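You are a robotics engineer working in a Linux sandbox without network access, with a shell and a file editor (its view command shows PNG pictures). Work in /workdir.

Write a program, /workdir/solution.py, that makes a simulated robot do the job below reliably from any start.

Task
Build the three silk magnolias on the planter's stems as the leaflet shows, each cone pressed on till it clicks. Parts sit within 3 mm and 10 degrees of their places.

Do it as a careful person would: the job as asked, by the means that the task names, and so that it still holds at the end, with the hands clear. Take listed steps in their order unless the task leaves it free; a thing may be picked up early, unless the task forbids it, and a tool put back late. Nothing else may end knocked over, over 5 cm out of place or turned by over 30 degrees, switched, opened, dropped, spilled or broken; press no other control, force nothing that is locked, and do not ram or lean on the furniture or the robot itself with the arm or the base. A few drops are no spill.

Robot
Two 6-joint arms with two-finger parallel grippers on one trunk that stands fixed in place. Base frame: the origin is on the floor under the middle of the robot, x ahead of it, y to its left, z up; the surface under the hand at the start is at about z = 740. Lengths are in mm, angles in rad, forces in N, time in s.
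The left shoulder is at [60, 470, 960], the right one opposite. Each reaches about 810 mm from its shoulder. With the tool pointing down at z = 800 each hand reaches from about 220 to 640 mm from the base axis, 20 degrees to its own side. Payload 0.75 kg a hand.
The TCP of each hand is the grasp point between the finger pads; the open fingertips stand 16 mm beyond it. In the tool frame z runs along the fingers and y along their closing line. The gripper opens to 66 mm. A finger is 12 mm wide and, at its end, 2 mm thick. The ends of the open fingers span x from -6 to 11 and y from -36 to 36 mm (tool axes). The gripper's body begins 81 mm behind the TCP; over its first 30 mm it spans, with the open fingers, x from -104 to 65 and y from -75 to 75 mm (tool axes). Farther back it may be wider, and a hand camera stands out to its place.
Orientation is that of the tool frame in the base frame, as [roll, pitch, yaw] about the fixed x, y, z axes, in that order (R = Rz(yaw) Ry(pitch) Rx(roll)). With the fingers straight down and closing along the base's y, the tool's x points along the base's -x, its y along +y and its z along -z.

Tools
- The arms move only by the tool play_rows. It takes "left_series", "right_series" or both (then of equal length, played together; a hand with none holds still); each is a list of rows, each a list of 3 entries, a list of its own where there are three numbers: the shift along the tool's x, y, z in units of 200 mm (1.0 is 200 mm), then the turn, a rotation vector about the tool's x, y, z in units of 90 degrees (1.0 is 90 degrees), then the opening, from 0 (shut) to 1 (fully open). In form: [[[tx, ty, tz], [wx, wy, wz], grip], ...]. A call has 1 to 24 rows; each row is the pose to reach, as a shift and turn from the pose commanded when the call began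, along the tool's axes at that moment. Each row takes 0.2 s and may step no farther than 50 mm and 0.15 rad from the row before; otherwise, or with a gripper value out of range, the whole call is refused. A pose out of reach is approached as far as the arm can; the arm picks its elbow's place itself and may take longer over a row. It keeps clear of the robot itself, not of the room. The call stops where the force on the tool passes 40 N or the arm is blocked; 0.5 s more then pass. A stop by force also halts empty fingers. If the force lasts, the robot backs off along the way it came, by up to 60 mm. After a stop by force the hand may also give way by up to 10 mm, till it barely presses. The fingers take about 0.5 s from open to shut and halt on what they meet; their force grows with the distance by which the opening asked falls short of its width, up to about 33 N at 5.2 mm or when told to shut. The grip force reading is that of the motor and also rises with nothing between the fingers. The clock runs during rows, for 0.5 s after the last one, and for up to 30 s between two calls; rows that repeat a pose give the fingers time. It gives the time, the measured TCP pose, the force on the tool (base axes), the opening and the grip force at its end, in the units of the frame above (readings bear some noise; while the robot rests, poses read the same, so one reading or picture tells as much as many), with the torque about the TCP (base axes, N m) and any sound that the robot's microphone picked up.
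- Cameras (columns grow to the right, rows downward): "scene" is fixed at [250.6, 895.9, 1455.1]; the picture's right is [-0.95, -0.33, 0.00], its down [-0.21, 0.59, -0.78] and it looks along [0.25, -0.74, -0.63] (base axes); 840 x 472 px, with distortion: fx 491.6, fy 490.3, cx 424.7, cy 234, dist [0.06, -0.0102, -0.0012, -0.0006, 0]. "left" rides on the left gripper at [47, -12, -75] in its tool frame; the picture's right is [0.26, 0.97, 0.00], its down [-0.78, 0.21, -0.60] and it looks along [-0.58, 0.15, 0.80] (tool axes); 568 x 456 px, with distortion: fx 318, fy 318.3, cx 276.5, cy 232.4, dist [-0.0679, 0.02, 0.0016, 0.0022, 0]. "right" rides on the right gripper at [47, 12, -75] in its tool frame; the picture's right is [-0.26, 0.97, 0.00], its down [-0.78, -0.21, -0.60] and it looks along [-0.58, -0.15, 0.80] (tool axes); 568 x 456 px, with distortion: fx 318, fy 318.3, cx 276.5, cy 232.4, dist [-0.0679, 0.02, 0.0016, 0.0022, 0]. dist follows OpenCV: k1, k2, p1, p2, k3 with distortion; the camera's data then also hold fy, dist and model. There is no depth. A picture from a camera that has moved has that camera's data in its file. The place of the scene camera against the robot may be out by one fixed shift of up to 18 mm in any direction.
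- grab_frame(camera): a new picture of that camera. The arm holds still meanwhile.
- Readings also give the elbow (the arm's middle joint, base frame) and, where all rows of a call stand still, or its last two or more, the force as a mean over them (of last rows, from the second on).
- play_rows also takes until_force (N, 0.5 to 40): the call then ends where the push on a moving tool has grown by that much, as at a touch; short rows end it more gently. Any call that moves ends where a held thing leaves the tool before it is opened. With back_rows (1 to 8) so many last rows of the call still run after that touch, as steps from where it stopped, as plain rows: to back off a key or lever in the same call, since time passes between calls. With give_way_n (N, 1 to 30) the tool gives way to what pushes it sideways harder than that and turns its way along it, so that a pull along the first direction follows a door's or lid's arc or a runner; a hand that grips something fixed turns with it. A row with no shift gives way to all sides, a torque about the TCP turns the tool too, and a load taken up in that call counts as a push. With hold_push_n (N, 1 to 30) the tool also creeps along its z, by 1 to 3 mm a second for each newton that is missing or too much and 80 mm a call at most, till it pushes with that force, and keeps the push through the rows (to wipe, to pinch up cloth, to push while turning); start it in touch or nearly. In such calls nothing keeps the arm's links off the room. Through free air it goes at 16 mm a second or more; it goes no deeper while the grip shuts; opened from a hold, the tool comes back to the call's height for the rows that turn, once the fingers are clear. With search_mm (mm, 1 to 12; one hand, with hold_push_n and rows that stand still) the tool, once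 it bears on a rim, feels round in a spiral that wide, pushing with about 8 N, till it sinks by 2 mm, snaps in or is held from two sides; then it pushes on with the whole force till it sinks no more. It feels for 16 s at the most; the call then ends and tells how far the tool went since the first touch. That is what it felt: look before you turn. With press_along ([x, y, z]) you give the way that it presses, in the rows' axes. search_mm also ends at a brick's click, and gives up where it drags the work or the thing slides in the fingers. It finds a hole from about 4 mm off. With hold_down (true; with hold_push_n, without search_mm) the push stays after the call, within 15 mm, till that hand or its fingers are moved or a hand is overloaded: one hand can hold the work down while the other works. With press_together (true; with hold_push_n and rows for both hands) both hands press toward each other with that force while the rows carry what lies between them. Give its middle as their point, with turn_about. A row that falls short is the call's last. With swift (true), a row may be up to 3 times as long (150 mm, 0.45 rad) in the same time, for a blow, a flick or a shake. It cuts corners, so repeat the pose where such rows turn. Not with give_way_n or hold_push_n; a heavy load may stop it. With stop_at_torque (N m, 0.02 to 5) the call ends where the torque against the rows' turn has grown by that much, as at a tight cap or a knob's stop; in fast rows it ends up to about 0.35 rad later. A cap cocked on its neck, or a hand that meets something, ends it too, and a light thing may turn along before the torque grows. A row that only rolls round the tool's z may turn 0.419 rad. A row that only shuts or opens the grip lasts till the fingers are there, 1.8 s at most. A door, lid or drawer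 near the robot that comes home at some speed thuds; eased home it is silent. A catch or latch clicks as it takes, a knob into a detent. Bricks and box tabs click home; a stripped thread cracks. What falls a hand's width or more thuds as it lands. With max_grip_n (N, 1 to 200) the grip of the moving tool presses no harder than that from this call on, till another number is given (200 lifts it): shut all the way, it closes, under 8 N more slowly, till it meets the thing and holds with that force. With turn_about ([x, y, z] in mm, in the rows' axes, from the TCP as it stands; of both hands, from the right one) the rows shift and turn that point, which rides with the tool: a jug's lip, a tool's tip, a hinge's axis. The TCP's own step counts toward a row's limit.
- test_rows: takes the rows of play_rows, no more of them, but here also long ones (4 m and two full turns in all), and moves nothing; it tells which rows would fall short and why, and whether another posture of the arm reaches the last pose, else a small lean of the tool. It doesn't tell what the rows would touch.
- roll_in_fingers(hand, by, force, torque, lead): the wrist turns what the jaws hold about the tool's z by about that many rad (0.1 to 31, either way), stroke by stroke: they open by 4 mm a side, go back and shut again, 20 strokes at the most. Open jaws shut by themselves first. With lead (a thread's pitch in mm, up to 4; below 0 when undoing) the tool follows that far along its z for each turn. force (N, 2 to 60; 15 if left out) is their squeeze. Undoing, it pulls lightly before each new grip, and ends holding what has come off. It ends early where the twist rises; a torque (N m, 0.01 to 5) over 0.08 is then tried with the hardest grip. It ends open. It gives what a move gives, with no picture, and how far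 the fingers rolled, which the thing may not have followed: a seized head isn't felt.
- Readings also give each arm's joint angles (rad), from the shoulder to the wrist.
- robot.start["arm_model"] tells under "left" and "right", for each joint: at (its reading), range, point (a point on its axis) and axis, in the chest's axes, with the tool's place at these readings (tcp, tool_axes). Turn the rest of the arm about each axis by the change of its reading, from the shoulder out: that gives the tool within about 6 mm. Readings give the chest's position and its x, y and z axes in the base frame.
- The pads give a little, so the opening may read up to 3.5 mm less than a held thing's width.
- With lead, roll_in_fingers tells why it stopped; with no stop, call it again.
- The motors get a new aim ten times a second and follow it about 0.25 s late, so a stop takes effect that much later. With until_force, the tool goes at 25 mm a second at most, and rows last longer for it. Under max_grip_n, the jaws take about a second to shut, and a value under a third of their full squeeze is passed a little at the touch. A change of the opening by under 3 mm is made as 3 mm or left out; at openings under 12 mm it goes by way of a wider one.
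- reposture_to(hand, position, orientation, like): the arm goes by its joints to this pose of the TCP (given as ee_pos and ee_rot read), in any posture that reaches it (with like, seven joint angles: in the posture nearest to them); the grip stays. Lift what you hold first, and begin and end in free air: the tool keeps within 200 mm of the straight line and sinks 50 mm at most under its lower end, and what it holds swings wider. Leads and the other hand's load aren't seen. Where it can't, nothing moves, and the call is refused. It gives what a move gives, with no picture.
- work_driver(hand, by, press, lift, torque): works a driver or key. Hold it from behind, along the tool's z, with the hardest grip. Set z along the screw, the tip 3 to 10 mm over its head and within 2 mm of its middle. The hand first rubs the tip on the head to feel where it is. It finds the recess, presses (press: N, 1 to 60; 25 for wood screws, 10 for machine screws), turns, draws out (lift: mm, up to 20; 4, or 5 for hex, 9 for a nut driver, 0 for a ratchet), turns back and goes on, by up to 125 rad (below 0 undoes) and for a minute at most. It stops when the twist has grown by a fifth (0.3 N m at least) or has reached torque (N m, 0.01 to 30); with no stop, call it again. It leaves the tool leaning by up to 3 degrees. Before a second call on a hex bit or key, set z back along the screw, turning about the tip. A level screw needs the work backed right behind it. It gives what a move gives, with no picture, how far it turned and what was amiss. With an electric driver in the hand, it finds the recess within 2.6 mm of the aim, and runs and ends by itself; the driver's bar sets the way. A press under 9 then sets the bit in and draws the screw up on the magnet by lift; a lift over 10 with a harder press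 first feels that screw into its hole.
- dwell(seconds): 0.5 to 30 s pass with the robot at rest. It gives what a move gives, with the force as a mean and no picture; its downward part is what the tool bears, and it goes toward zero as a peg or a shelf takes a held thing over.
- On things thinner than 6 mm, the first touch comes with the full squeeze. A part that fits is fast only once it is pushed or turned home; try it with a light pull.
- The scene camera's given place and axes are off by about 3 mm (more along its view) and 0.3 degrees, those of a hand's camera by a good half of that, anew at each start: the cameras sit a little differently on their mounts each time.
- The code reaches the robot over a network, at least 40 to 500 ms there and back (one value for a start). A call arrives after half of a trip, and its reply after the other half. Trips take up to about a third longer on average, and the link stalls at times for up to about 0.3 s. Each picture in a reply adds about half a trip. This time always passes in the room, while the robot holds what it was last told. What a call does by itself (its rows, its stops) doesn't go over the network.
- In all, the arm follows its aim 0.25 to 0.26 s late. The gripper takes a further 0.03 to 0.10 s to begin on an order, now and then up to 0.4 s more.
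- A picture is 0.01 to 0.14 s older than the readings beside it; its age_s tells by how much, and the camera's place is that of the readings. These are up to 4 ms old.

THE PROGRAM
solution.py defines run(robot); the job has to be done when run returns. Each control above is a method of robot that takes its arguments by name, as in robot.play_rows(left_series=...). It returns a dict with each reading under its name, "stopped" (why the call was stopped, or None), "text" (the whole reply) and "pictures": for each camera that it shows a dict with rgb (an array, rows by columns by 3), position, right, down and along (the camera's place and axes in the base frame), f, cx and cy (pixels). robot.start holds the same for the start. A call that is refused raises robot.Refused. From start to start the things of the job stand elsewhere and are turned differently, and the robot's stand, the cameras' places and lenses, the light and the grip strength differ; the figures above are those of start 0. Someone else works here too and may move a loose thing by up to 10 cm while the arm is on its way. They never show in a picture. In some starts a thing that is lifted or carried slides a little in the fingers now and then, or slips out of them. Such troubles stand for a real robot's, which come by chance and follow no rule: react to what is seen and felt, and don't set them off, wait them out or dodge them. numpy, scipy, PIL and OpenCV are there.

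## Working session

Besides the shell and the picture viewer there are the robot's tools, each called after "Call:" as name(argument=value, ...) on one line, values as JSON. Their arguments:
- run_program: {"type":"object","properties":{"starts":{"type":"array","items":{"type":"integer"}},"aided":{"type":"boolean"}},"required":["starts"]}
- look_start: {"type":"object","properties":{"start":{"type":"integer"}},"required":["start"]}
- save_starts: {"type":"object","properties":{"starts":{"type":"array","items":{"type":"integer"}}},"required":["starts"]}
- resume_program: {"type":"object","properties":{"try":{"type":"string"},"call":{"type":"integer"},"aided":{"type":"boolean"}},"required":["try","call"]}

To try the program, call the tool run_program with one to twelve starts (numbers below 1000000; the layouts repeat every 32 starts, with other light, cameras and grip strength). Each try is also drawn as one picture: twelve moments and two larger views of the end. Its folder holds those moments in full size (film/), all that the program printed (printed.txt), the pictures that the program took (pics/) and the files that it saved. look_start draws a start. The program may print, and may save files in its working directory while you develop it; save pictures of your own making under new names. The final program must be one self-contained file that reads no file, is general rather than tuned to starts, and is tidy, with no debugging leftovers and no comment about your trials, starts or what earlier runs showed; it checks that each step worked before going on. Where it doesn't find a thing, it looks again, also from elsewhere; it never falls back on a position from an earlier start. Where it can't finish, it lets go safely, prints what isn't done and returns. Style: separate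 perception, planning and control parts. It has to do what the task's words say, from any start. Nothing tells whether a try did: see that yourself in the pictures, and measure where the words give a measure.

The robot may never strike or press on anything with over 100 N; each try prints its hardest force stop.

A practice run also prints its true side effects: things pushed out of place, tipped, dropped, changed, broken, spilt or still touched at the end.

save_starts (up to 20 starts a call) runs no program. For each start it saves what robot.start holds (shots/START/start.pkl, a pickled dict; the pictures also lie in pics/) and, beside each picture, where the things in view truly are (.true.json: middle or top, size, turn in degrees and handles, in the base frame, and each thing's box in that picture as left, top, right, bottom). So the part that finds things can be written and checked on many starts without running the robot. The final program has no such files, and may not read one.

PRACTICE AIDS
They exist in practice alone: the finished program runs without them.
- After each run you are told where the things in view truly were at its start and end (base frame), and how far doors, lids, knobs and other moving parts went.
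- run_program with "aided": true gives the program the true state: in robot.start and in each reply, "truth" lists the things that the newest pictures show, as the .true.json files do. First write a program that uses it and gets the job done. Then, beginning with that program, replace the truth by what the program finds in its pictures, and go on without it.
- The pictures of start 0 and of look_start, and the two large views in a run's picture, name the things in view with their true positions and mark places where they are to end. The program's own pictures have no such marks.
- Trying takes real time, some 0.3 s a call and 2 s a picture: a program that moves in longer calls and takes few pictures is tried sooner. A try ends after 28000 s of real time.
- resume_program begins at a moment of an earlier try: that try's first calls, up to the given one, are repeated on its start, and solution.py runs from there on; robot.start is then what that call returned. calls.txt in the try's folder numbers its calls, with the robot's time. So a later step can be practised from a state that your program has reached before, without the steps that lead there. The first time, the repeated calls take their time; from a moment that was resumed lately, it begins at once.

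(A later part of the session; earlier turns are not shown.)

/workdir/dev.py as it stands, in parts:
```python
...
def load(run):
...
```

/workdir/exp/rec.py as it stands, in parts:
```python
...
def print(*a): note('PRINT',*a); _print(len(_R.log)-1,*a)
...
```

```bash
cd /workdir && python3 - <<'E'
import pickle,glob,numpy as np
for r in ('1','7','21','25'):
    L=pickle.load(open(f'runs/015_start{r}/log.pkl','rb')); n=0
    for i,(name,k,d) in enumerate(L):
        if 'out of reach' in d.get('text',''):
            s='left' if 'left_series' in k else 'right'
            if n in (0,1,4,7,9): print(r,i,len(k[s+'_series']),d[s+'_joint angles'],[l for l in d['text'].split('\n') if 'out of reach' in l])
            n+=1
E
```

```text
1 440 6 [1.215, 0.761, 0.0, 1.417, -0.56, 0.618, -2.014] ["left hand out of reach, approached as far as the arm can: row 3 (row 3: the arm would meet the robot's body; short by 7.0 mm and 0.0 rad)"]
7 633 6 [1.321, 0.799, 0.0, 1.311, -0.468, 1.1, -1.166] ["left hand out of reach, approached as far as the arm can: row 3 (row 3: the arm would meet the robot's body; short by 5.0 mm and 0.0 rad)"]
7 637 6 [1.323, 0.712, 0.0, 1.482, -0.543, 0.894, -1.396] ["left hand out of reach, approached as far as the arm can: row 4 (row 4: the arm would meet the robot's body; short by 10.0 mm and 0.0 rad)"]
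21 365 6 [1.15, 0.616, 0.0, 1.719, -0.417, 1.045, -0.923] ["right hand out of reach, approached as far as the arm can: row 5 (row 5: the arm would meet the robot's body; short by 5.0 mm and 0.0 rad)"]
21 606 6 [1.178, 0.588, 0.0, 1.737, -0.593, 0.892, -1.114] ["left hand out of reach, approached as far as the arm can: row 3 (row 3: the arm would meet the robot's body; short by 8.0 mm and 0.0 rad)"]
25 366 6 [1.311, 0.885, 0.0, 1.122, -0.419, 0.73, -2.231] ["right hand out of reach, approached as far as the arm can: row 2 (row 2: the arm would meet the robot's body; short by 7.0 mm and 0.0 rad)"]
25 370 6 [1.356, 0.998, 0.0, 0.895, -0.497, 0.993, -1.869] ["right hand out of reach, approached as far as the arm can: row 3 (row 3: the arm would meet the robot's body; short by 12.0 mm and 0.0 rad)"]
25 381 7 [1.314, 0.878, 0.0, 1.134, -0.433, 0.703, -2.213] ["right hand out of reach, approached as far as the arm can: row 3 (row 3: the arm would meet the robot's body; short by 4.0 mm and 0.0 rad)"]
25 852 8 [1.255, 0.864, 0.0, 1.302, -0.368, 0.356, -2.587] ["right hand out of reach, approached as far as the arm can: row 4 (row 4: the arm would meet the robot's body; short by 4.0 mm and 0.0 rad)"]
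25 1171 6 [1.246, 0.796, 0.0, 1.354, -0.175, 0.75, -2.421] ["right hand out of reach, approached as far as the arm can: row 4 (row 4: the arm would meet the robot's body; short by 5.0 mm and 0.0 rad)"]
```

```bash
cd /workdir; wc -l src/*; cat src/00_head.py src/10_kinematics.py src/20_camera.py
```

```text
    15 src/00_head.py
   129 src/10_kinematics.py
   305 src/20_camera.py
   345 src/30_parts.py
   122 src/32_planter.py
    53 src/35_calibrate.py
   139 src/40_scene.py
    84 src/50_room.py
   204 src/52_moves.py
   143 src/54_strategy.py
    52 src/56_lookouts.py
   228 src/60_arm.py
   288 src/62_hand.py
   158 src/70_job.py
  2265 total
"""Builds the three silk magnolias on the planter's stems.

Lengths are in mm and angles in rad, in the robot's base frame.
"""
from collections import Counter
from dataclasses import dataclass, field, replace
from functools import cache
from itertools import permutations, product

import cv2
import numpy as np
from scipy import ndimage
from scipy.cluster.hierarchy import fclusterdata
from scipy.spatial.transform import Rotation


# =============================================================================
# Geometry and kinematics
# =============================================================================

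UP = np.array([0.0, 0.0, 1.0])
TABLE = 740.0
WORK_LOW, WORK_HIGH = (230.0, -520.0), (850.0, 620.0)     # the corners of the table area in reach
SIDES = ("left", "right")
SHOULDER = {"left": np.array([60.0, 470.0, 960.0]), "right": np.array([60.0, -470.0, 960.0])}
UPPER_ARM = np.array([59.55, 0.0, 300.0])
FOREARM = 300.0
HAND = 199.7
# The joint ranges that plans may use: inside the stops, and off the stretched elbow and wrist.
JOINT_LOW = np.array([-2.0, -1.6, 0.42, -2.7, 0.22, -2.95])
JOINT_HIGH = np.array([2.0, 1.2, 2.75, 2.7, 2.08, 2.95])
deg = np.radians


def unit(v):
    return v / np.linalg.norm(v, axis=-1, keepdims=True)


def wrap(angle, period=2 * np.pi):
    return (angle + period / 2) % period - period / 2


def heading(angle):
    """The level unit vector(s) that point along this angle."""
    angle = np.asarray(angle, float)
    return np.stack([np.cos(angle), np.sin(angle), np.zeros_like(angle)], -1)


def bearing(v):
    return np.arctan2(v[..., 1], v[..., 0])


def rot_z(angle):
    c, s = np.cos(angle), np.sin(angle)
    out = np.zeros(np.shape(angle) + (3, 3))
    out[..., 0, 0], out[..., 0, 1], out[..., 1, 0], out[..., 1, 1], out[..., 2, 2] = c, -s, s, c, 1
    return out


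def rot_y(angle):
    c, s = np.cos(angle), np.sin(angle)
    out = np.zeros(np.shape(angle) + (3, 3))
    out[..., 0, 0], out[..., 0, 2], out[..., 2, 0], out[..., 2, 2], out[..., 1, 1] = c, s, -s, c, 1
    return out


def rot_vec(v):
    return Rotation.from_rotvec(v).as_matrix()


def log_rot(matrix):
    return Rotation.from_matrix(matrix).as_rotvec()


def turn(matrix, v):
    """Applies rotation(s) to vector(s)."""
    return np.einsum("...ij,...j->...i", matrix, v)


def hand_axes(azimuth, tilt):
    """Tool axes with a level closing line, the camera on the `azimuth` side and the fingers
    swung from straight down toward that side by `tilt` (so the camera is on top if tilt > 0)."""
    return rot_z(azimuth) @ rot_y(-np.asarray(tilt, float)) @ np.diag([1.0, -1.0, -1.0])


def joint_margin(q):
    """How far q lies inside the usable joint ranges (negative outside or out of reach)."""
    return np.nan_to_num(np.minimum(q - JOINT_LOW, JOINT_HIGH - q).min(-1), nan=-1.0)


class Chain:
    """The links of an arm whose shoulder has the given place and axes."""

    def __init__(self, shoulder, frame=np.eye(3)):
        self.shoulder, self.frame = shoulder, frame

    def links(self, q):
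        """Elbow, wrist and tool position and the tool's axes for joint angles q (..., 6)."""
        q = np.asarray(q, float)
        axes = self.frame @ rot_z(q[..., 0]) @ rot_y(q[..., 1])
        elbow = self.shoulder + axes @ UPPER_ARM
        axes = axes @ rot_y(q[..., 2])
        wrist = elbow + FOREARM * axes[..., 2]
        axes = axes @ rot_z(q[..., 3]) @ rot_y(q[..., 4]) @ rot_z(q[..., 5])
        return elbow, wrist, wrist + HAND * axes[..., 2], axes

    def forward(self, q):
        return self.links(q)[2:]

    def inverse(self, position, axes):
        """Joint angles (elbow up, wrist bent down) for tool pose(s); NaN where out of reach."""
        wrist = (position - HAND * axes[..., 2] - self.shoulder) @ self.frame
        upper = np.linalg.norm(UPPER_ARM)
        lean = np.arctan2(UPPER_ARM[0], UPPER_ARM[2])
        cosine = ((wrist ** 2).sum(-1) - upper ** 2 - FOREARM ** 2) / (2 * upper * FOREARM)
        bend = np.arccos(np.where(abs(cosine) <= 1, cosine, np.nan))
        waist = bearing(wrist)
        shoulder = (np.arctan2(np.hypot(wrist[..., 0], wrist[..., 1]), wrist[..., 2]) - lean
                    - np.arctan2(FOREARM * np.sin(bend), upper + FOREARM * np.cos(bend)))
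        elbow = bend + lean
        rest = np.swapaxes(self.frame @ rot_z(waist) @ rot_y(shoulder + elbow), -1, -2) @ axes
        return np.stack([waist, shoulder, elbow, np.arctan2(rest[..., 1, 2], rest[..., 0, 2]),
                         np.arccos(np.clip(rest[..., 2, 2], -1, 1)),
                         np.arctan2(rest[..., 2, 1], -rest[..., 2, 0])], -1)

    def jacobian(self, q, point):
        """How a point that rides with the tool moves with each joint (3 x 6, mm per rad)."""
        elbow, wrist, _, axes = self.links(q)
        waist = self.frame @ rot_z(q[0])
        forearm = waist @ rot_y(q[1] + q[2])
        pivots = np.array([self.shoulder, self.shoulder, elbow, wrist, wrist, wrist])
        hinges = np.array([waist[:, 2], waist[:, 1], waist[:, 1], forearm[:, 2],
                           (forearm @ rot_z(q[3]))[:, 1], axes[:, 2]])
        return np.cross(hinges, point - pivots).T

    def gravity_load(self, q):
        """The rough torque of the arm's own weight about each joint (N m)."""
        elbow, wrist, _, axes = self.links(q)
        masses = ((0.8, (self.shoulder + elbow) / 2, 2), (0.75, (elbow + wrist) / 2, 3),
                  (0.8, wrist + axes @ [-10.0, 0.0, 90.0], 6))
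        load = np.zeros(6)
        for mass, centre, joints in masses:
            load[:joints] -= 9.81e-3 * mass * self.jacobian(q, centre)[2, :joints]
        return load

# =============================================================================
# Perception: cameras and their calibration
# =============================================================================

class Mount:
    """What is known of how an arm and its camera differ from what the readings say."""

    # How large the errors may be: joint offsets, camera shift and turn, shoulder shift and lean.
    LEEWAY = np.array([0.02, 0.008, 0.012, 0.04, 0.04, 0.04, 2, 2, 2.5, 0.003, 0.003, 0.002,
                       4, 3, 3, 0.005, 0.006])

    def __init__(self, side, start):
        self.side = side
        self.nominal = Chain(SHOULDER[side])
        self.pairs = []
        self.cast = np.zeros(3)         # the camera's colour cast, as light, red and blue
        self.errors = np.zeros(len(self.LEEWAY))
        self.compare(start["pictures"][side], *read_pose(start, side))

    def compare(self, picture, position, axes):
        """Fits how the pose that comes with a picture relates to the pose read for the tool:
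        by a part that rides with the tool (the seat) and a small one fixed in the room."""
        self.pairs.append((position, axes, np.array(picture["position"]), picture_axes(picture)))
        positions, tools, places, cameras = map(np.array, zip(*self.pairs))
        first = tools[0].T @ cameras[0]
        terms = np.concatenate([tools, np.broadcast_to(np.eye(3), tools.shape)], 2).reshape(-1, 6)
        solver = np.linalg.solve(terms.T @ terms + np.diag([0, 0, 0, 0.05, 0.05, 0.05]), terms.T)
        shift = solver @ (places - positions).ravel()
        twist = solver @ log_rot(cameras @ np.swapaxes(tools @ first, 1, 2)).ravel()
        self.given_place, self.room_shift = shift[:3], shift[3:]
        self.given_axes, self.room_turn = rot_vec(twist[:3]) @ first, rot_vec(twist[3:])

    def reading_of(self, picture):
        """The joint readings at which a picture was taken."""
        axes = self.room_turn.T @ picture_axes(picture) @ self.given_axes.T
        place = picture["position"] - self.room_shift
        return self.nominal.inverse(place - axes @ self.given_place, axes)

    @property
    def offsets(self):
        return self.errors[:6]

    @property
    def place(self):
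        return self.given_place + self.errors[6:9]

    @property
    def axes(self):
        return rot_vec(self.errors[9:12]) @ self.given_axes

    @property
    def chain(self):
        return Chain(SHOULDER[self.side] + self.errors[12:15], rot_vec([*self.errors[15:], 0.0]))

    def camera_pose(self, readings):
        position, axes = self.chain.forward(readings + self.offsets)
        return position + axes @ self.place, axes @ self.axes


def read_pose(reply, side):
    return (np.array(reply[side + "_ee_pos"], float),
            Rotation.from_euler("xyz", reply[side + "_ee_rot"]).as_matrix())


def picture_axes(picture):
    u, _, v = np.linalg.svd(np.array([picture["right"], picture["down"], picture["along"]]).T)
    return u @ v


class Camera:
    """A lens at a pose."""

    def __init__(self, picture, origin=None, axes=None):
        self.origin = np.array(picture["position"], float) if origin is None else origin
        self.axes = picture_axes(picture) if axes is None else axes
        self.focal = np.array([picture["f"], picture.get("fy", picture["f"])])
        self.centre = np.array([picture["cx"], picture["cy"]])
        self.distortion = np.array(picture.get("dist", np.zeros(5)), float)

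    def _distort(self, xy):
        k1, k2, p1, p2, k3 = self.distortion
        x, y = xy[..., 0], xy[..., 1]
        r2 = np.minimum(x * x + y * y, 3.0)
        gain = 1 + r2 * (k1 + r2 * (k2 + r2 * k3))
        return np.stack([x * gain + 2 * p1 * x * y + p2 * (r2 + 2 * x * x),
                         y * gain + p1 * (r2 + 2 * y * y) + 2 * p2 * x * y], -1)

    def project(self, points):
        local = (points - self.origin) @ self.axes
        return self._distort(local[..., :2] / np.maximum(local[..., 2:], 1e-3)) * self.focal + self.centre

    def ray(self, pixels):
        seen = (np.asarray(pixels, float) - self.centre) / self.focal
        xy = seen.copy()
        for _ in range(8):
            xy += seen - self._distort(xy)
        return unit(np.concatenate([xy, np.ones_like(xy[..., :1])], -1) @ self.axes.T)

    def at_height(self, pixels, z):
        ray = self.ray(pixels)
        return self.origin + ray * ((z - self.origin[2]) / ray[..., 2])[..., None]


def good_sight(origin, points):
    """Whether points are near enough, and seen steeply enough, to make out parts there."""
    line = origin - points
    distance = np.linalg.norm(line, axis=-1)
    return (distance < 540) & (line[..., 2] > 0.65 * distance)


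class View:
    """A picture of a hand camera."""

    # The corners of one finger in tool axes, with y counted from its inner face.
    FINGER = np.array([[7, 0, 16.5], [-6.5, 0, 16.5], [7, 3, 16.5], [-22.5, 7, -59], [16, 4, -30],
                       [26, 8, -45], [-17.5, 53, -60], [18, 34, -36], [22, 48, -60]])

    def __init__(self, picture, mount, opening):
        self.picture, self.mount = picture, mount
        self.image = cv2.GaussianBlur(np.asarray(picture["rgb"], np.float32), (0, 0), 0.6)
        self.locate()
        fingers = np.zeros(self.image.shape[:2], np.uint8)
        own = Camera(picture, mount.place, mount.axes)
        for sign in (1, -1):
            corners = own.project((self.FINGER + [0, opening / 2, 0]) * [1, sign, 1])
            cv2.fillConvexPoly(fingers, cv2.convexHull(corners.astype(np.int32)), 1)
        near = cv2.dilate(fingers, np.ones((13, 13), np.uint8)) > 0
        dark = near & (self.image.max(2) < 70) & (np.ptp(self.image, axis=2) < 14) & (opening > 30)
        covered = cv2.erode(fingers, np.ones((9, 9), np.uint8)) | dark
        self.image[cv2.dilate(covered, np.ones((3, 3), np.uint8)) > 0] = np.nan

    def locate(self):
        """Works out the camera's pose under the present calibration."""
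        self.reading = self.mount.reading_of(self.picture)
        self.hand = self.mount.chain.forward(self.reading + self.mount.offsets)
        self.camera = Camera(self.picture, *self.mount.camera_pose(self.reading))

    def rgb_at(self, pixels):
        """The colours at pixels (..., 2); NaN outside the picture and on the fingers."""
        flat = pixels.reshape(-1, 2).astype(np.float32)
        rows = np.resize(flat, (len(flat) // 256 + 1, 256, 2))
        out = cv2.remap(self.image, rows, None, cv2.INTER_LINEAR,
                        borderMode=cv2.BORDER_CONSTANT, borderValue=(np.nan,) * 3)
        return out.reshape(-1, 3)[:len(flat)].reshape(pixels.shape[:-1] + (3,))

    def tints(self, points):
        """Light, redness and blueness (three arrays) where points (..., 3) show."""
        return np.moveaxis(to_tints(self.rgb_at(self.camera.project(points))) - self.mount.cast, -1, 0)

    def scale(self, point):
        """Pixels per mm at a point."""
        return self.camera.focal[0] / np.linalg.norm(point - self.camera.origin)


def to_tints(rgb):
    logs = np.log(rgb + 6)
    return np.stack([logs[..., 1], logs[..., 0] - logs[..., 1], logs[..., 2] - logs[..., 1]], -1)


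WOOD = np.array([0.29, -0.39])      # redness and blueness of the table under neutral light


def balance_colours(mount, views):
    """Takes the camera's colour cast from the table, the commonest colour in its pictures."""
    tints = np.concatenate([to_tints(view.image[::3, ::3]).reshape(-1, 3) for view in views])
    tints = tints[tints[:, 0] > 3.9, 1:]
    centre = WOOD
    for reach in (0.2, 0.14, 0.1, 0.07, 0.07):
        centre = np.median(tints[np.linalg.norm(tints - centre, axis=1) < reach], axis=0)
    mount.cast[1:] = centre - WOOD


def is_wood(tints):
    return (abs(tints[1] - WOOD[0]) < 0.11) & (abs(tints[2] - WOOD[1] + 0.02) < 0.17)


def is_green(tints):
    return (tints[1] < 0.04) & (tints[1] + tints[2] < -0.42)


def is_leaf(tints):
    return is_green(tints) & (tints[1] < -0.25)


def is_cream(tints):
    return (tints[1] < 0.17) & (tints[1] > -0.06) & (tints[2] > -0.5) & (tints[0] > 4.1)


def is_pink(tints):
    return (tints[1] > 0.2) & (tints[2] > -0.14)


def is_yellow(tints):
    return (tints[1] > 0.08) & (tints[1] < 0.42) & (tints[2] < -0.68)


def darkness(rgb):
    return -rgb.mean(-1)


def greenness(rgb):
    return to_tints(rgb) @ [0, -40, -12]


def blueness(rgb):
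    return to_tints(rgb) @ [0, -20, 20]


def circle(count):
    return heading(np.arange(count) * 2 * np.pi / count)


def level_grid(low, high, step, z):
    xs, ys = np.arange(low[0], high[0], step), np.arange(low[1], high[1], step)
    return np.stack(np.meshgrid(xs, ys, [z], indexing="ij"), -1)[:, :, 0]


def lathe(profile, count=20):
    """The points of a body of revolution about z, from (radius, height) pairs."""
    return np.concatenate([circle(count) * radius + UP * z for radius, z in profile])


@dataclass
class Outline:
    """A convex body to be matched with edges in pictures."""
    cloud: np.ndarray
    contrast: object = None         # colours -> a value that is higher inside; None for any edge
    shown: object = None            # (view, points) -> which of the points can be seen


def trace_outline(view, outline, reach, spacing):
    """Seeks edges across a body's outline.

    Returns how to blend the cloud's points into the places that were tried, the outline's
    normals there, the edges' offsets in pixels and their strengths (0 if none, NaN if hidden)."""
    pixels = view.camera.project(outline.cloud)
    hull = cv2.convexHull(pixels.astype(np.float32), returnPoints=False)[:, 0]
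    after = np.roll(hull, -1)
    sides = pixels[after] - pixels[hull]
    lengths = np.linalg.norm(sides, axis=1) + 1e-9
    ends = np.cumsum(lengths)
    count = int(np.clip(ends[-1] / spacing, 24, 160))
    along = (np.arange(count) + 0.5) * ends[-1] / count
    side = np.searchsorted(ends, along)
    share = 1 - (ends[side] - along) / lengths[side]
    blend = np.zeros((count, len(pixels)))
    blend[np.arange(count), hull[side]] += 1 - share
    blend[np.arange(count), after[side]] += share
    points = blend @ outline.cloud
    normals = (sides / lengths[:, None])[side] @ [[0, -1], [1, 0]]
    steps = np.arange(-reach - 1, reach + 1.01, 0.5)
    rgb = view.rgb_at(view.camera.project(points)[:, None] + normals[:, None] * steps[:, None])
    if outline.contrast is None:
        drop = np.linalg.norm(rgb[:, :-2] - rgb[:, 2:], axis=2)
    else:
        drop = outline.contrast(rgb[:, :-2]) - outline.contrast(rgb[:, 2:])
    hidden = np.isnan(drop).any(1)
    if outline.shown is not None:
        hidden |= ~outline.shown(view, points)
    drop, steps = np.nan_to_num(drop), steps[1:-1]
    best = np.argmax(drop[:, 1:-1] * np.exp(-0.3 * (steps[1:-1] / reach) ** 2), axis=1) + 1
    low, top, high = (drop[np.arange(count), best + k] for k in (-1, 0, 1))
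    offsets = steps[best] + 0.25 * np.clip((low - high) / np.minimum(low + high - 2 * top, -1e-6), -1, 1)
    strengths = np.where((top >= low) & (top >= high), np.maximum(top, 0), 0)
    return blend, normals, offsets, np.where(hidden, np.nan, strengths)


@dataclass
class Fit:
    values: np.ndarray
    found: float            # how many of the places tried have an edge on the outline
    tried: int

    @property
    def share(self):
        return self.found / max(self.tried, 1)


def fit_outlines(views, model, guess, leeway, reaches=(3, 2, 2), spacing=3.0, edge=6.0):
    """Adjusts the values of model(values) -> [Outline] till the outlines lie on edges."""
    values, leeway = np.array(guess, float), np.array(leeway, float)
    for reach in reaches:
        outlines = model(values)
        nudged = [model(values + step) for step in np.diag(leeway * 1e-3)]
        slopes, offsets, strengths = [], [], []
        for view in views:
            for k, outline in enumerate(outlines):
                blend, normals, offset, strength = trace_outline(view, outline, reach, spacing)
                clouds = np.array([outline.cloud] + [other[k].cloud for other in nudged])
                moved = (view.camera.project(blend @ clouds) * normals).sum(2)
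                slopes.append((moved[1:] - moved[0]).T * 1e3)
                offsets.append(offset)
                strengths.append(strength)
        slopes, offsets, strengths = map(np.concatenate, (slopes, offsets, strengths))
        trust = np.nan_to_num(strengths ** 2 / (strengths ** 2 + edge ** 2))
        step = np.zeros(len(values))
        for tolerance in (reach / 2, reach / 4, 0.5, 0.5):
            weights = trust / (1 + ((offsets - slopes @ step) / tolerance) ** 2) ** 1.5
            normal = (slopes.T * weights) @ slopes + np.eye(len(values))
            step = np.linalg.solve(normal, (slopes.T * weights) @ offsets + (guess - values) / leeway)
        values = values + step * leeway
    on_edge = (abs(offsets - slopes @ step) < 1) & (strengths > edge)
    return Fit(values, on_edge.sum(), np.isfinite(strengths).sum())
```

```bash
cd /workdir; cat src/30_parts.py src/32_planter.py
```

```text
# =============================================================================
# Perception: the parts
# =============================================================================

@dataclass(frozen=True)
class Kind:
    name: str
    radius: float       # of the whole part, seen from above
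    height: float       # of the whole part as it lies on the table
    hub: float          # the length of its hub, which is what it adds to a stem
    width: float        # between the fingers
    tips: float         # how high over the table the fingertips stay when they take it
    lobes: int          # its leaves or petals
    notch: float = 0.0  # the radius between two lobes
    brim: float = 0.0   # the height of the lobes' outline


LEAF = Kind("leaf pair", 59.0, 12.0, 12.0, 13.0, 4.5, 2, 12.0, 5.0)
WIDE = Kind("wide petal ring", 55.0, 23.0, 12.0, 13.0, 4.5, 6, 44.0, 20.0)
NARROW = Kind("narrow petal ring", 41.0, 32.0, 12.0, 13.0, 4.5, 6, 31.0, 25.0)
STAMEN = Kind("stamen ring", 12.0, 10.0, 10.0, 22.0, 2.0, 0)
CONE = Kind("cone", 13.0, 16.0, 24.0, 15.5, 1.5, 0)
LAYERS = (LEAF, WIDE, NARROW, STAMEN, CONE)
HOLE_RADIUS = 3.6
CONE_BODY = lathe([(8.0, 0), (7.9, 12), (7.2, 16), (6.0, 19), (4.25, 21.5), (2.6, 23.2), (0.7, 24)])
CONE_REST = deg(92)         # a cone's lean from upright as it lies


@dataclass(eq=False)
class Part:
    kind: Kind
    pink: bool
    origin: np.ndarray      # the lower mouth of its hole
    axes: np.ndarray        # z runs up its hole, x to the tip of a leaf or petal
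    relays: int = 0         # how often it has been laid elsewhere
    mishaps: list = field(default_factory=list)     # the moves that have failed on it

    @classmethod
    def lying(cls, kind, pink, middle, yaw):
        if kind is not CONE:
            return cls(kind, pink, np.array([*middle[:2], TABLE]), rot_z(yaw))
        axes = rot_z(yaw) @ rot_y(CONE_REST)
        return cls(kind, pink, np.array([*middle[:2], TABLE + 8]) - 12 * axes[:, 2], axes)

    @property
    def middle(self):
        return self.origin + self.axes[:, 2] * self.kind.hub / 2

    @property
    def yaw(self):
        return bearing(self.axes[:, 2 if self.kind is CONE else 0])

    @property
    def sort(self):
        return self.kind, self.pink

    def __str__(self):
        return ("pink " if self.pink else "") + self.kind.name


@dataclass(eq=False)
class Hole:
    """The hole in a part's hub, as one picture shows it."""
    view: View
    pixel: np.ndarray
    kind: Kind
    pink: bool

    @property
    def place(self):
        return self.view.camera.at_height(self.pixel, TABLE + self.kind.hub)


def fit_hole(view, centre):
    """The middle of a lying hub's hole near `centre`, or None."""
    scale = view.scale(centre)
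    fit = fit_outlines([view], lambda v: [Outline(centre + circle(32) * v[2] + [v[0], v[1], 0], darkness)],
                       [0, 0, HOLE_RADIUS], [3, 3, 1], (max(2.5, 1.5 * scale), 2, 1.5), 2.0)
    if fit.share < (0.7 if scale < 1.5 else 0.4) or fit.tried < 18 or not 2.7 < fit.values[2] < 4.4:
        return None
    return centre + [*fit.values[:2], 0]


def find_hole_centres(view, low=WORK_LOW, high=WORK_HIGH, rise=11.5):
    """The middles of the round dark holes that a picture shows between two corners of the table."""
    grid = level_grid(low, high, 1.0, TABLE + rise)
    light = cv2.GaussianBlur(view.tints(grid)[0], (5, 5), 0.7)
    ring = np.min([np.roll(light, step, (0, 1)) for step in np.round(circle(12)[:, :2] * 5.1).astype(int)], 0)
    depth = np.nan_to_num(ring - light)
    peaks = grid[(depth > 0.4) & (depth == ndimage.maximum_filter(depth, 7))]
    centres = [fit_hole(view, peak) for peak in peaks[good_sight(view.camera.origin, peaks)]]
    return [centre for centre in centres if centre is not None]


def name_hub(view, centre):
    """Tells from the colours round a hole which part it belongs to: (kind, is it pink) or None."""
    def share(test, radius, rise):
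        tints = view.tints(centre + circle(48) * radius + UP * rise)
        seen = np.isfinite(tints[0])
        return test(tints)[seen].mean() if seen.sum() >= 14 else np.nan

    if share(is_yellow, 5.5, 0) > 0.7:
        return (STAMEN, False) if share(is_yellow, 22, -10) < 0.3 else None
    if not share(lambda t: (t[1] < 0.13) & (t[2] < -0.24), 5.1, 0) > 0.6:
        return None
    for test, pink in ((is_pink, True), (is_cream, False)):
        if share(test, 22, -5) > 0.75:
            wide, narrow = share(test, 45, 2), share(test, 45, 20)
            if wide > 0.8:
                return (WIDE, pink) if share(test, 64, 8) < 0.5 else None
            return (NARROW, pink) if narrow < 0.3 and wide < 0.6 else None
    leafy = 0.08 < share(is_green, 38, -6) < 0.5 and share(is_wood, 22, -12) > 0.25
    return (LEAF, False) if leafy else None


def find_holes(view):
    """All hub holes that a picture shows on the table."""
    named = [(view.camera.project(centre), name_hub(view, centre)) for centre in find_hole_centres(view)]
    return [Hole(view, pixel, *name) for pixel, name in named if name]


def find_turn(views, part):
    """How far the lobes that the pictures show are turned about the part's z from its x,
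    and how well they match the outline (1 at best)."""
    kind = part.kind
    angles = np.arange(360) * np.pi / 180
    radii = np.linspace(max(kind.notch - 2, 24), kind.radius + 2, 12)[:, None]
    points = part.origin + (radii[..., None] * heading(angles) + UP * kind.brim) @ part.axes.T
    test = is_leaf if kind is LEAF else is_pink if part.pink else is_cream
    votes = np.array([np.where(np.isfinite(tints[0]), 2.0 * test(tints) - 1, 0)
                      for tints in (view.tints(points) for view in views)])
    across = wrap(angles, 2 * np.pi / kind.lobes) / min(np.pi / kind.lobes, deg(25 if kind is LEAF else 30))
    edge = kind.notch + (kind.radius - kind.notch) * np.sqrt(np.maximum(1 - across ** 2, 0))
    pattern = np.tanh((edge - radii) / 2)
    match = np.fft.irfft(np.fft.rfft(votes.sum(0)) * np.conj(np.fft.rfft(pattern))).sum(0)
    match = ndimage.gaussian_filter1d(match, 1.5, mode="wrap")
    return wrap(angles[np.argmax(match)], 2 * np.pi / kind.lobes), match.max() / max(abs(votes).sum(), 1200)


def find_green_spots(view):
    """Where a picture shows something green of a cone's size on the bare table."""
    grid = level_grid(WORK_LOW, WORK_HIGH, 1.5, TABLE + 8)
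    labels, _ = ndimage.label(ndimage.binary_opening(is_green(view.tints(grid)), iterations=2))
    spots = []
    for k, box in enumerate(ndimage.find_objects(labels)):
        cells = grid[box][labels[box] == k + 1]
        middle = cells.mean(0)
        around = view.tints(middle + circle(24) * 19)
        if (80 < len(cells) < 290 and np.linalg.norm(cells - middle, axis=1).max() < 19
                and good_sight(view.camera.origin, middle)
                and is_wood(around).mean() > 0.45 and is_green(around).mean() < 0.1):
            spots.append(middle)
    return spots


def fit_cone(views, middle):
    """The lying cone near `middle`, or None."""
    def model(values):
        cone = Part.lying(CONE, False, values, values[2])
        return [Outline(cone.origin + CONE_BODY @ cone.axes.T, greenness)]

    reach = max(5, 3.5 * max(view.scale(middle) for view in views))
    fits = [fit_outlines(views, model, [*middle[:2], yaw], [3, 3, 0.6], (reach, reach / 2, 3, 2), 2.0, 3.0)
            for yaw in np.arange(6) * np.pi / 3]
    best = max(fits, key=lambda fit: fit.found)
    return Part.lying(CONE, False, best.values, best.values[2]) if best.share > 0.45 and best.found > 15 else None


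def clusters(items, keys, gate):
    """Sorts items into groups whose keys lie close together."""
    if len(items) < 2:
        return [[item] for item in items]
    labels = fclusterdata(keys, gate, "distance", method="average")
    return [[item for item, own in zip(items, labels) if own == label] for label in np.unique(labels)]


def group_holes(holes, gate):
    """Sorts sightings into groups that seem to show the same part."""
    return clusters(holes, [[*hole.place[:2], 1000 * LAYERS.index(hole.kind), 1000 * hole.pink] for hole in holes], gate)


class Sightings:
    """What a series of pictures shows of the parts that lie on the table."""

    def __init__(self, views=()):
        self.views, self.unasked, self.holes, self.spots = [], [], [], []
        for view in views:
            self.add(view)

    def add(self, view):
        self.views.append(view)
        self.unasked.append(view)
        self.holes.extend(find_holes(view))
        self.spots.extend((view, view.camera.project(spot)) for spot in find_green_spots(view))

    def unconfirmed(self, parts):
        """Where pictures not asked about before seem to show a part other than the given ones."""
        places = [hole.place for hole in self.holes if hole.view in self.unasked]
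        places += [view.camera.at_height(pixel, TABLE + 8) for view, pixel in self.spots if view in self.unasked]
        self.unasked = []
        return [place for place in places
                if all(np.linalg.norm((place - part.middle)[:2]) > max(part.kind.radius, 15) for part in parts)]

    def parts(self):
        """The parts on which two or more pictures agree, the surest first."""
        found = []
        for group in group_holes(self.holes, 6):
            part = Part.lying(group[0].kind, group[0].pink, np.median([hole.place for hole in group], 0), 0.0)
            if part.kind.lobes:
                part.axes = rot_z(find_turn([hole.view for hole in group], part)[0])
            found.append((len(group), part))
        spots = [(view, view.camera.at_height(pixel, TABLE + 8)) for view, pixel in self.spots]
        for group in clusters(spots, [place for _, place in spots], 8):
            if len(group) > 1:
                views, places = zip(*group)
                found.append((len(group), fit_cone(views, np.mean(places, 0))))
        return [part for count, part in sorted(found, key=lambda pair: -pair[0]) if count > 1 and part]


def refind(view, part):
    """A lying part as a close picture shows it, or None if it isn't at its place."""
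    if part.kind is CONE:
        return fit_cone([view], part.middle)
    for centre in find_hole_centres(view, part.middle - 13, part.middle + 13, part.kind.hub):
        if np.linalg.norm((centre - part.middle)[:2]) < 6:
            found = Part.lying(part.kind, part.pink, centre, part.yaw)
            twist, match = find_turn([view], found) if part.kind.lobes else (0.0, 0.0)
            return Part.lying(part.kind, part.pink, centre, part.yaw + twist) if match > 0.35 else found
    return None


def is_gone(view, part):
    """Whether a picture shows the bare table at a part's place."""
    return is_wood(view.tints(part.middle + circle(12) * 5)).mean() > 0.9


# =============================================================================
# Perception: a part between the fingers
# =============================================================================

PAD = np.array([0.0, 0.0, 10.0])        # the point between the pads that is set on a part's axis


@dataclass
class Hold:
    """How a part sits in the hand: its origin and axes in the tool's axes."""
    part: Part
    origin: np.ndarray
    axes: np.ndarray

    @classmethod
    def of(cls, part, position, axes):
        inward = np.swapaxes(axes, -1, -2)
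        return cls(part, turn(inward, part.origin - position), inward @ part.axes)

    def hand_pose(self, origin, axes):
        """The tool pose that gives the part this pose."""
        tool = axes @ np.swapaxes(self.axes, -1, -2)
        return origin - turn(tool, self.origin), tool

    def part_at(self, position, axes):
        return Part(self.part.kind, self.part.pink, position + axes @ self.origin, axes @ self.axes)

    def centred(self):
        """The hold once the closing fingers have pushed the part to their middle, and a cone into line."""
        lengthwise = unit(self.axes[:, 2] * [1, 0, 1])
        axes = rot_vec(np.cross(self.axes[:, 2], lengthwise)) @ self.axes
        middle = (self.origin + self.axes[:, 2] * self.part.kind.hub / 2) * [1, 0, 1]
        return Hold(self.part, middle - axes[:, 2] * self.part.kind.hub / 2, axes)

    def slid(self, shift, pitch):
        """The hold after the part has shifted, and has swung about the closing line."""
        return Hold(self.part, PAD + shift + rot_y(pitch) @ (self.origin - PAD), rot_y(pitch) @ self.axes)

    def balls(self):
        """Balls (x, y, z, radius) in tool axes that cover the part."""
        kind = self.part.kind
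        rim = circle(2 if kind is LEAF else 10) * max(kind.radius - 14, 0) + UP * (kind.brim or kind.hub / 2)
        points = np.concatenate([rim, rim * [0.5, 0.5, 0.6]])
        return np.c_[self.origin + points @ self.axes.T, np.full(len(points), 16.0)]


def held_outlines(part):
    """The edges of a part that show while it is between the fingers."""
    if part.kind is CONE:
        return [Outline(part.origin + CONE_BODY @ part.axes.T, greenness)]

    def rim(radius, height):
        return part.origin + lathe([(radius, height)], 32) @ part.axes.T

    def through(height):
        def shown(view, points):
            eye, points = ((p - part.origin) @ part.axes for p in (view.camera.origin, points))
            crossing = eye + (points - eye) * (height - eye[2]) / (points[:, 2:] - eye[2])
            return np.hypot(crossing[:, 0], crossing[:, 1]) < HOLE_RADIUS
        return shown

    top, bottom = part.kind.hub, 1.0
    return [Outline(rim(9.05 if part.kind is STAMEN else 7.05, top)),
            Outline(rim(HOLE_RADIUS, top), None, through(bottom)),
            Outline(rim(HOLE_RADIUS, bottom), None, through(top))]


def fit_hold(view, hold):
    """How a part sits in the fingers now, or None if the picture doesn't show it there."""
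    def model(values):
        return held_outlines(hold.slid(values[:3], values[3]).part_at(*view.hand))

    def fit(x, z, pitch):
        return fit_outlines([view], model, [x, 0, z, pitch], [1.5, 0.7, 1.5, 0.05], (5, 3, 2, 2), 2.0, 3.0)

    good, fair = (0.45, 0.3) if hold.part.kind is CONE else (0.7, 0.5)
    best = fit(0, 0, 0)
    if best.share < good:
        others = [fit(x, z, pitch) for x in (-5, -2.5, 0, 2.5, 5) for z in (-4, 0, 4) for pitch in (-0.15, 0, 0.15)]
        best = max([best, *others], key=lambda f: f.found * (1 - 0.01 * np.linalg.norm(f.values * [1, 1, 1, 30])))
    return hold.slid(best.values[:3], best.values[3]) if best.share > fair else None


def lobe_edges(view, part):
    """The edges that run outward on a part's lobes, by radius and degree."""
    kind = part.kind
    radii = np.linspace(16, kind.radius + 2, 24)[:, None, None]
    tints = view.tints(part.origin + (radii * circle(360) + UP * kind.brim * (radii / kind.radius) ** 2) @ part.axes.T)
    edges = np.tanh(np.linalg.norm(np.roll(tints, 1, 2) - np.roll(tints, -1, 2), axis=0) / 0.15)
    seen = ndimage.minimum_filter(np.isfinite(edges), (3, 15), mode=("nearest", "wrap"))
    edges = np.nan_to_num(edges)
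    return seen * (edges - ndimage.uniform_filter1d(edges, 15, mode="wrap"))


def find_spin(before, after, part):
    """How far a part has spun on its pin between two pictures, and how well they then match."""
    first, second = lobe_edges(before, part), lobe_edges(after, part)
    match = np.fft.irfft(np.fft.rfft(second) * np.conj(np.fft.rfft(first))).sum(0)
    match /= np.sqrt((first ** 2).sum() * (second ** 2).sum()) + 1e-9
    steps = np.arange(-45, 46)
    return deg(steps[np.argmax(match[steps])]), match[steps].max()


def find_release_turn(before, after, part):
    """How far the pictures show a part turned after it was let go on its pin."""
    spin, match = find_spin(before, after, part)
    return spin if match > 0.35 else find_turn([after], part)[0]


# =============================================================================
# Perception: the planter
# =============================================================================

STEMS = (-1, 1, 0)      # in the order they are served: the tall middle flower would be in the way


@dataclass
class Planter:
    """Its place and turn, and how many layers each of its stems bears."""
    pose: np.ndarray        # x, y, yaw
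    layers: dict = field(default_factory=lambda: dict.fromkeys(STEMS, 0))
    confirmed: bool = False     # measured afresh since the last part went on

    BOX = (140.0, 42.5, 57.0)       # half length, half width, height
    SOIL = (131.9, 34.35, 56.2)
    PIN_LENGTH = 55.0

    @property
    def axes(self):
        return rot_z(self.pose[2])

    @property
    def foot(self):
        return np.array([*self.pose[:2], TABLE])

    def collar(self, stem):
        return self.foot + self.axes @ [124.0 * stem, 0.0, 115.0 if stem else 160.0]

    def tip(self, stem):
        return self.collar(stem) + UP * self.PIN_LENGTH

    def place(self, stem, kind):
        """The part of this kind on this stem, as the leaflet shows it: the middle flower is the pink
        one, and the tips of the leaves and petals point along the planter."""
        seat = self.collar(stem) + UP * sum(below.hub for below in LAYERS[:LAYERS.index(kind)])
        return Part(kind, stem == 0 and kind in (WIDE, NARROW), seat, self.axes)

    def parts(self, stem):
        return [self.place(stem, kind) for kind in LAYERS[:self.layers[stem]]]

    def wanted(self, stem):
        return [self.place(stem, kind) for kind in LAYERS[self.layers[stem]:]]

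    def shows(self, eye, points):
        """Which points the box and the flowers leave in view from `eye`."""
        share = np.maximum(TABLE + self.SOIL[2] - points[..., 2:], 0) / (eye[..., 2:] - points[..., 2:])
        at_rim = (points + share * (eye - points) - self.foot) @ self.axes
        clear = (share[..., 0] < 1e-3) | (abs(at_rim[..., :2]) > np.add(self.BOX[:2], 8)).any(-1)
        for stem in STEMS:
            if self.layers[stem]:
                clear &= np.linalg.norm(np.cross(unit(points - eye), self.collar(stem) + UP * 25 - eye), axis=-1) > 55
        return clear

    def fit(self, views):
        """Fits the pose to the edges of the soil."""
        def model(pose):
            planter = Planter(pose, self.layers)
            corners = np.array([[1, 1, 1], [1, -1, 1], [-1, -1, 1], [-1, 1, 1]]) * self.SOIL
            return [Outline(planter.foot + corners @ planter.axes.T, darkness,
                            lambda view, points: planter.shows(view.camera.origin, points))]

        return fit_outlines(views, model, self.pose, [10, 10, 0.1], (10, 6, 4, 3, 2))


def seek_planter(views):
    """The rough pose (x, y, yaw) of the oblong of dark soil."""
    step = 4.0
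    grid = level_grid(WORK_LOW, WORK_HIGH, step, TABLE + Planter.SOIL[2])
    tints = np.stack([view.tints(grid) for view in views], 1)
    soil = (is_green(tints).sum(0) - is_wood(tints).sum(0)) / (np.isfinite(tints[0]).sum(0) + 0.5)
    cells = level_grid((-144, -144), (145, 145), step, 0.0)
    best = (-np.inf, None)
    for yaw in deg(np.arange(0, 180, 3)):
        inside = (abs(cells @ rot_z(yaw))[..., :2] < Planter.SOIL[:2]).all(-1)
        score = cv2.filter2D(soil, -1, inside / inside.sum(), borderType=cv2.BORDER_CONSTANT)
        if score.max() > best[0]:
            best = score.max(), np.array([*grid.reshape(-1, 3)[np.argmax(score), :2], yaw])
    return best[1]


def find_planter(views, before=None):
    """The planter that the pictures show, or None; its stems keep the names they had `before`."""
    guesses = [Planter(seek_planter(views))]
    if before:
        guesses[0].pose[2] = before.pose[2] + wrap(guesses[0].pose[2] - before.pose[2], np.pi)
        guesses = [Planter(guesses[0].pose, before.layers), before]
    best = max((guess.fit(views) for guess in guesses), key=lambda fit: fit.found)
    return Planter(best.values, guesses[0].layers) if best.share > 0.5 and best.found > 100 else None


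def find_pin_through_hole(view, expected):
    """The tip of a pin, a dark spot in the hole of the part that is held just over it; or None."""
    grid = level_grid(expected - 6, expected + 6, 0.2, expected[2])
    light = np.nan_to_num(view.tints(grid)[0], nan=3.0)
    radius = np.hypot(*np.mgrid[-14:15, -14:15]) * 0.2
    spot, halo = radius < 1.4, (radius > 2.1) & (radius < 2.8)
    depth = cv2.filter2D(light, -1, halo / halo.sum() - spot / spot.sum())
    depth[np.linalg.norm(grid - expected, axis=2) > 3.2] = 0
    return grid.reshape(-1, 3)[np.argmax(depth)] if depth.max() > 0.6 else None


def find_pin_over_stamens(view, expected):
    """The tip of a pin that stands out of a stamen ring near `expected`, or None."""
    def disc(shift):
        return [Outline(expected + [*shift, 0] + lathe([(9.1, -9.0)], 32))]

    def pin(shift):
        return [Outline(expected + [*shift, 0] + lathe([(3.0, -8.0), (3.0, -2.6), (1.9, 0.0)]), blueness,
                        lambda _, points: points[:, 2] > expected[2] - 6.5)]

    grid = level_grid(expected - 20, expected + 20, 0.5, expected[2] - 9)
    yellow = ndimage.binary_fill_holes(is_yellow(view.tints(grid)))
    if not 180 < yellow.sum() / 4 < 650:
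        return None
    ring = fit_outlines([view], disc, (grid[yellow].mean(0) - expected)[:2], [3, 3], (6, 4, 3, 2), 2.0)
    tip = fit_outlines([view], pin, ring.values, [1, 1], (4, 3, 2), 1.5, 3.0)
    if ring.share < 0.6:
        return None
    return expected + [*(0.3 * ring.values + 0.7 * tip.values if tip.share > 0.6 else ring.values), 0]
```

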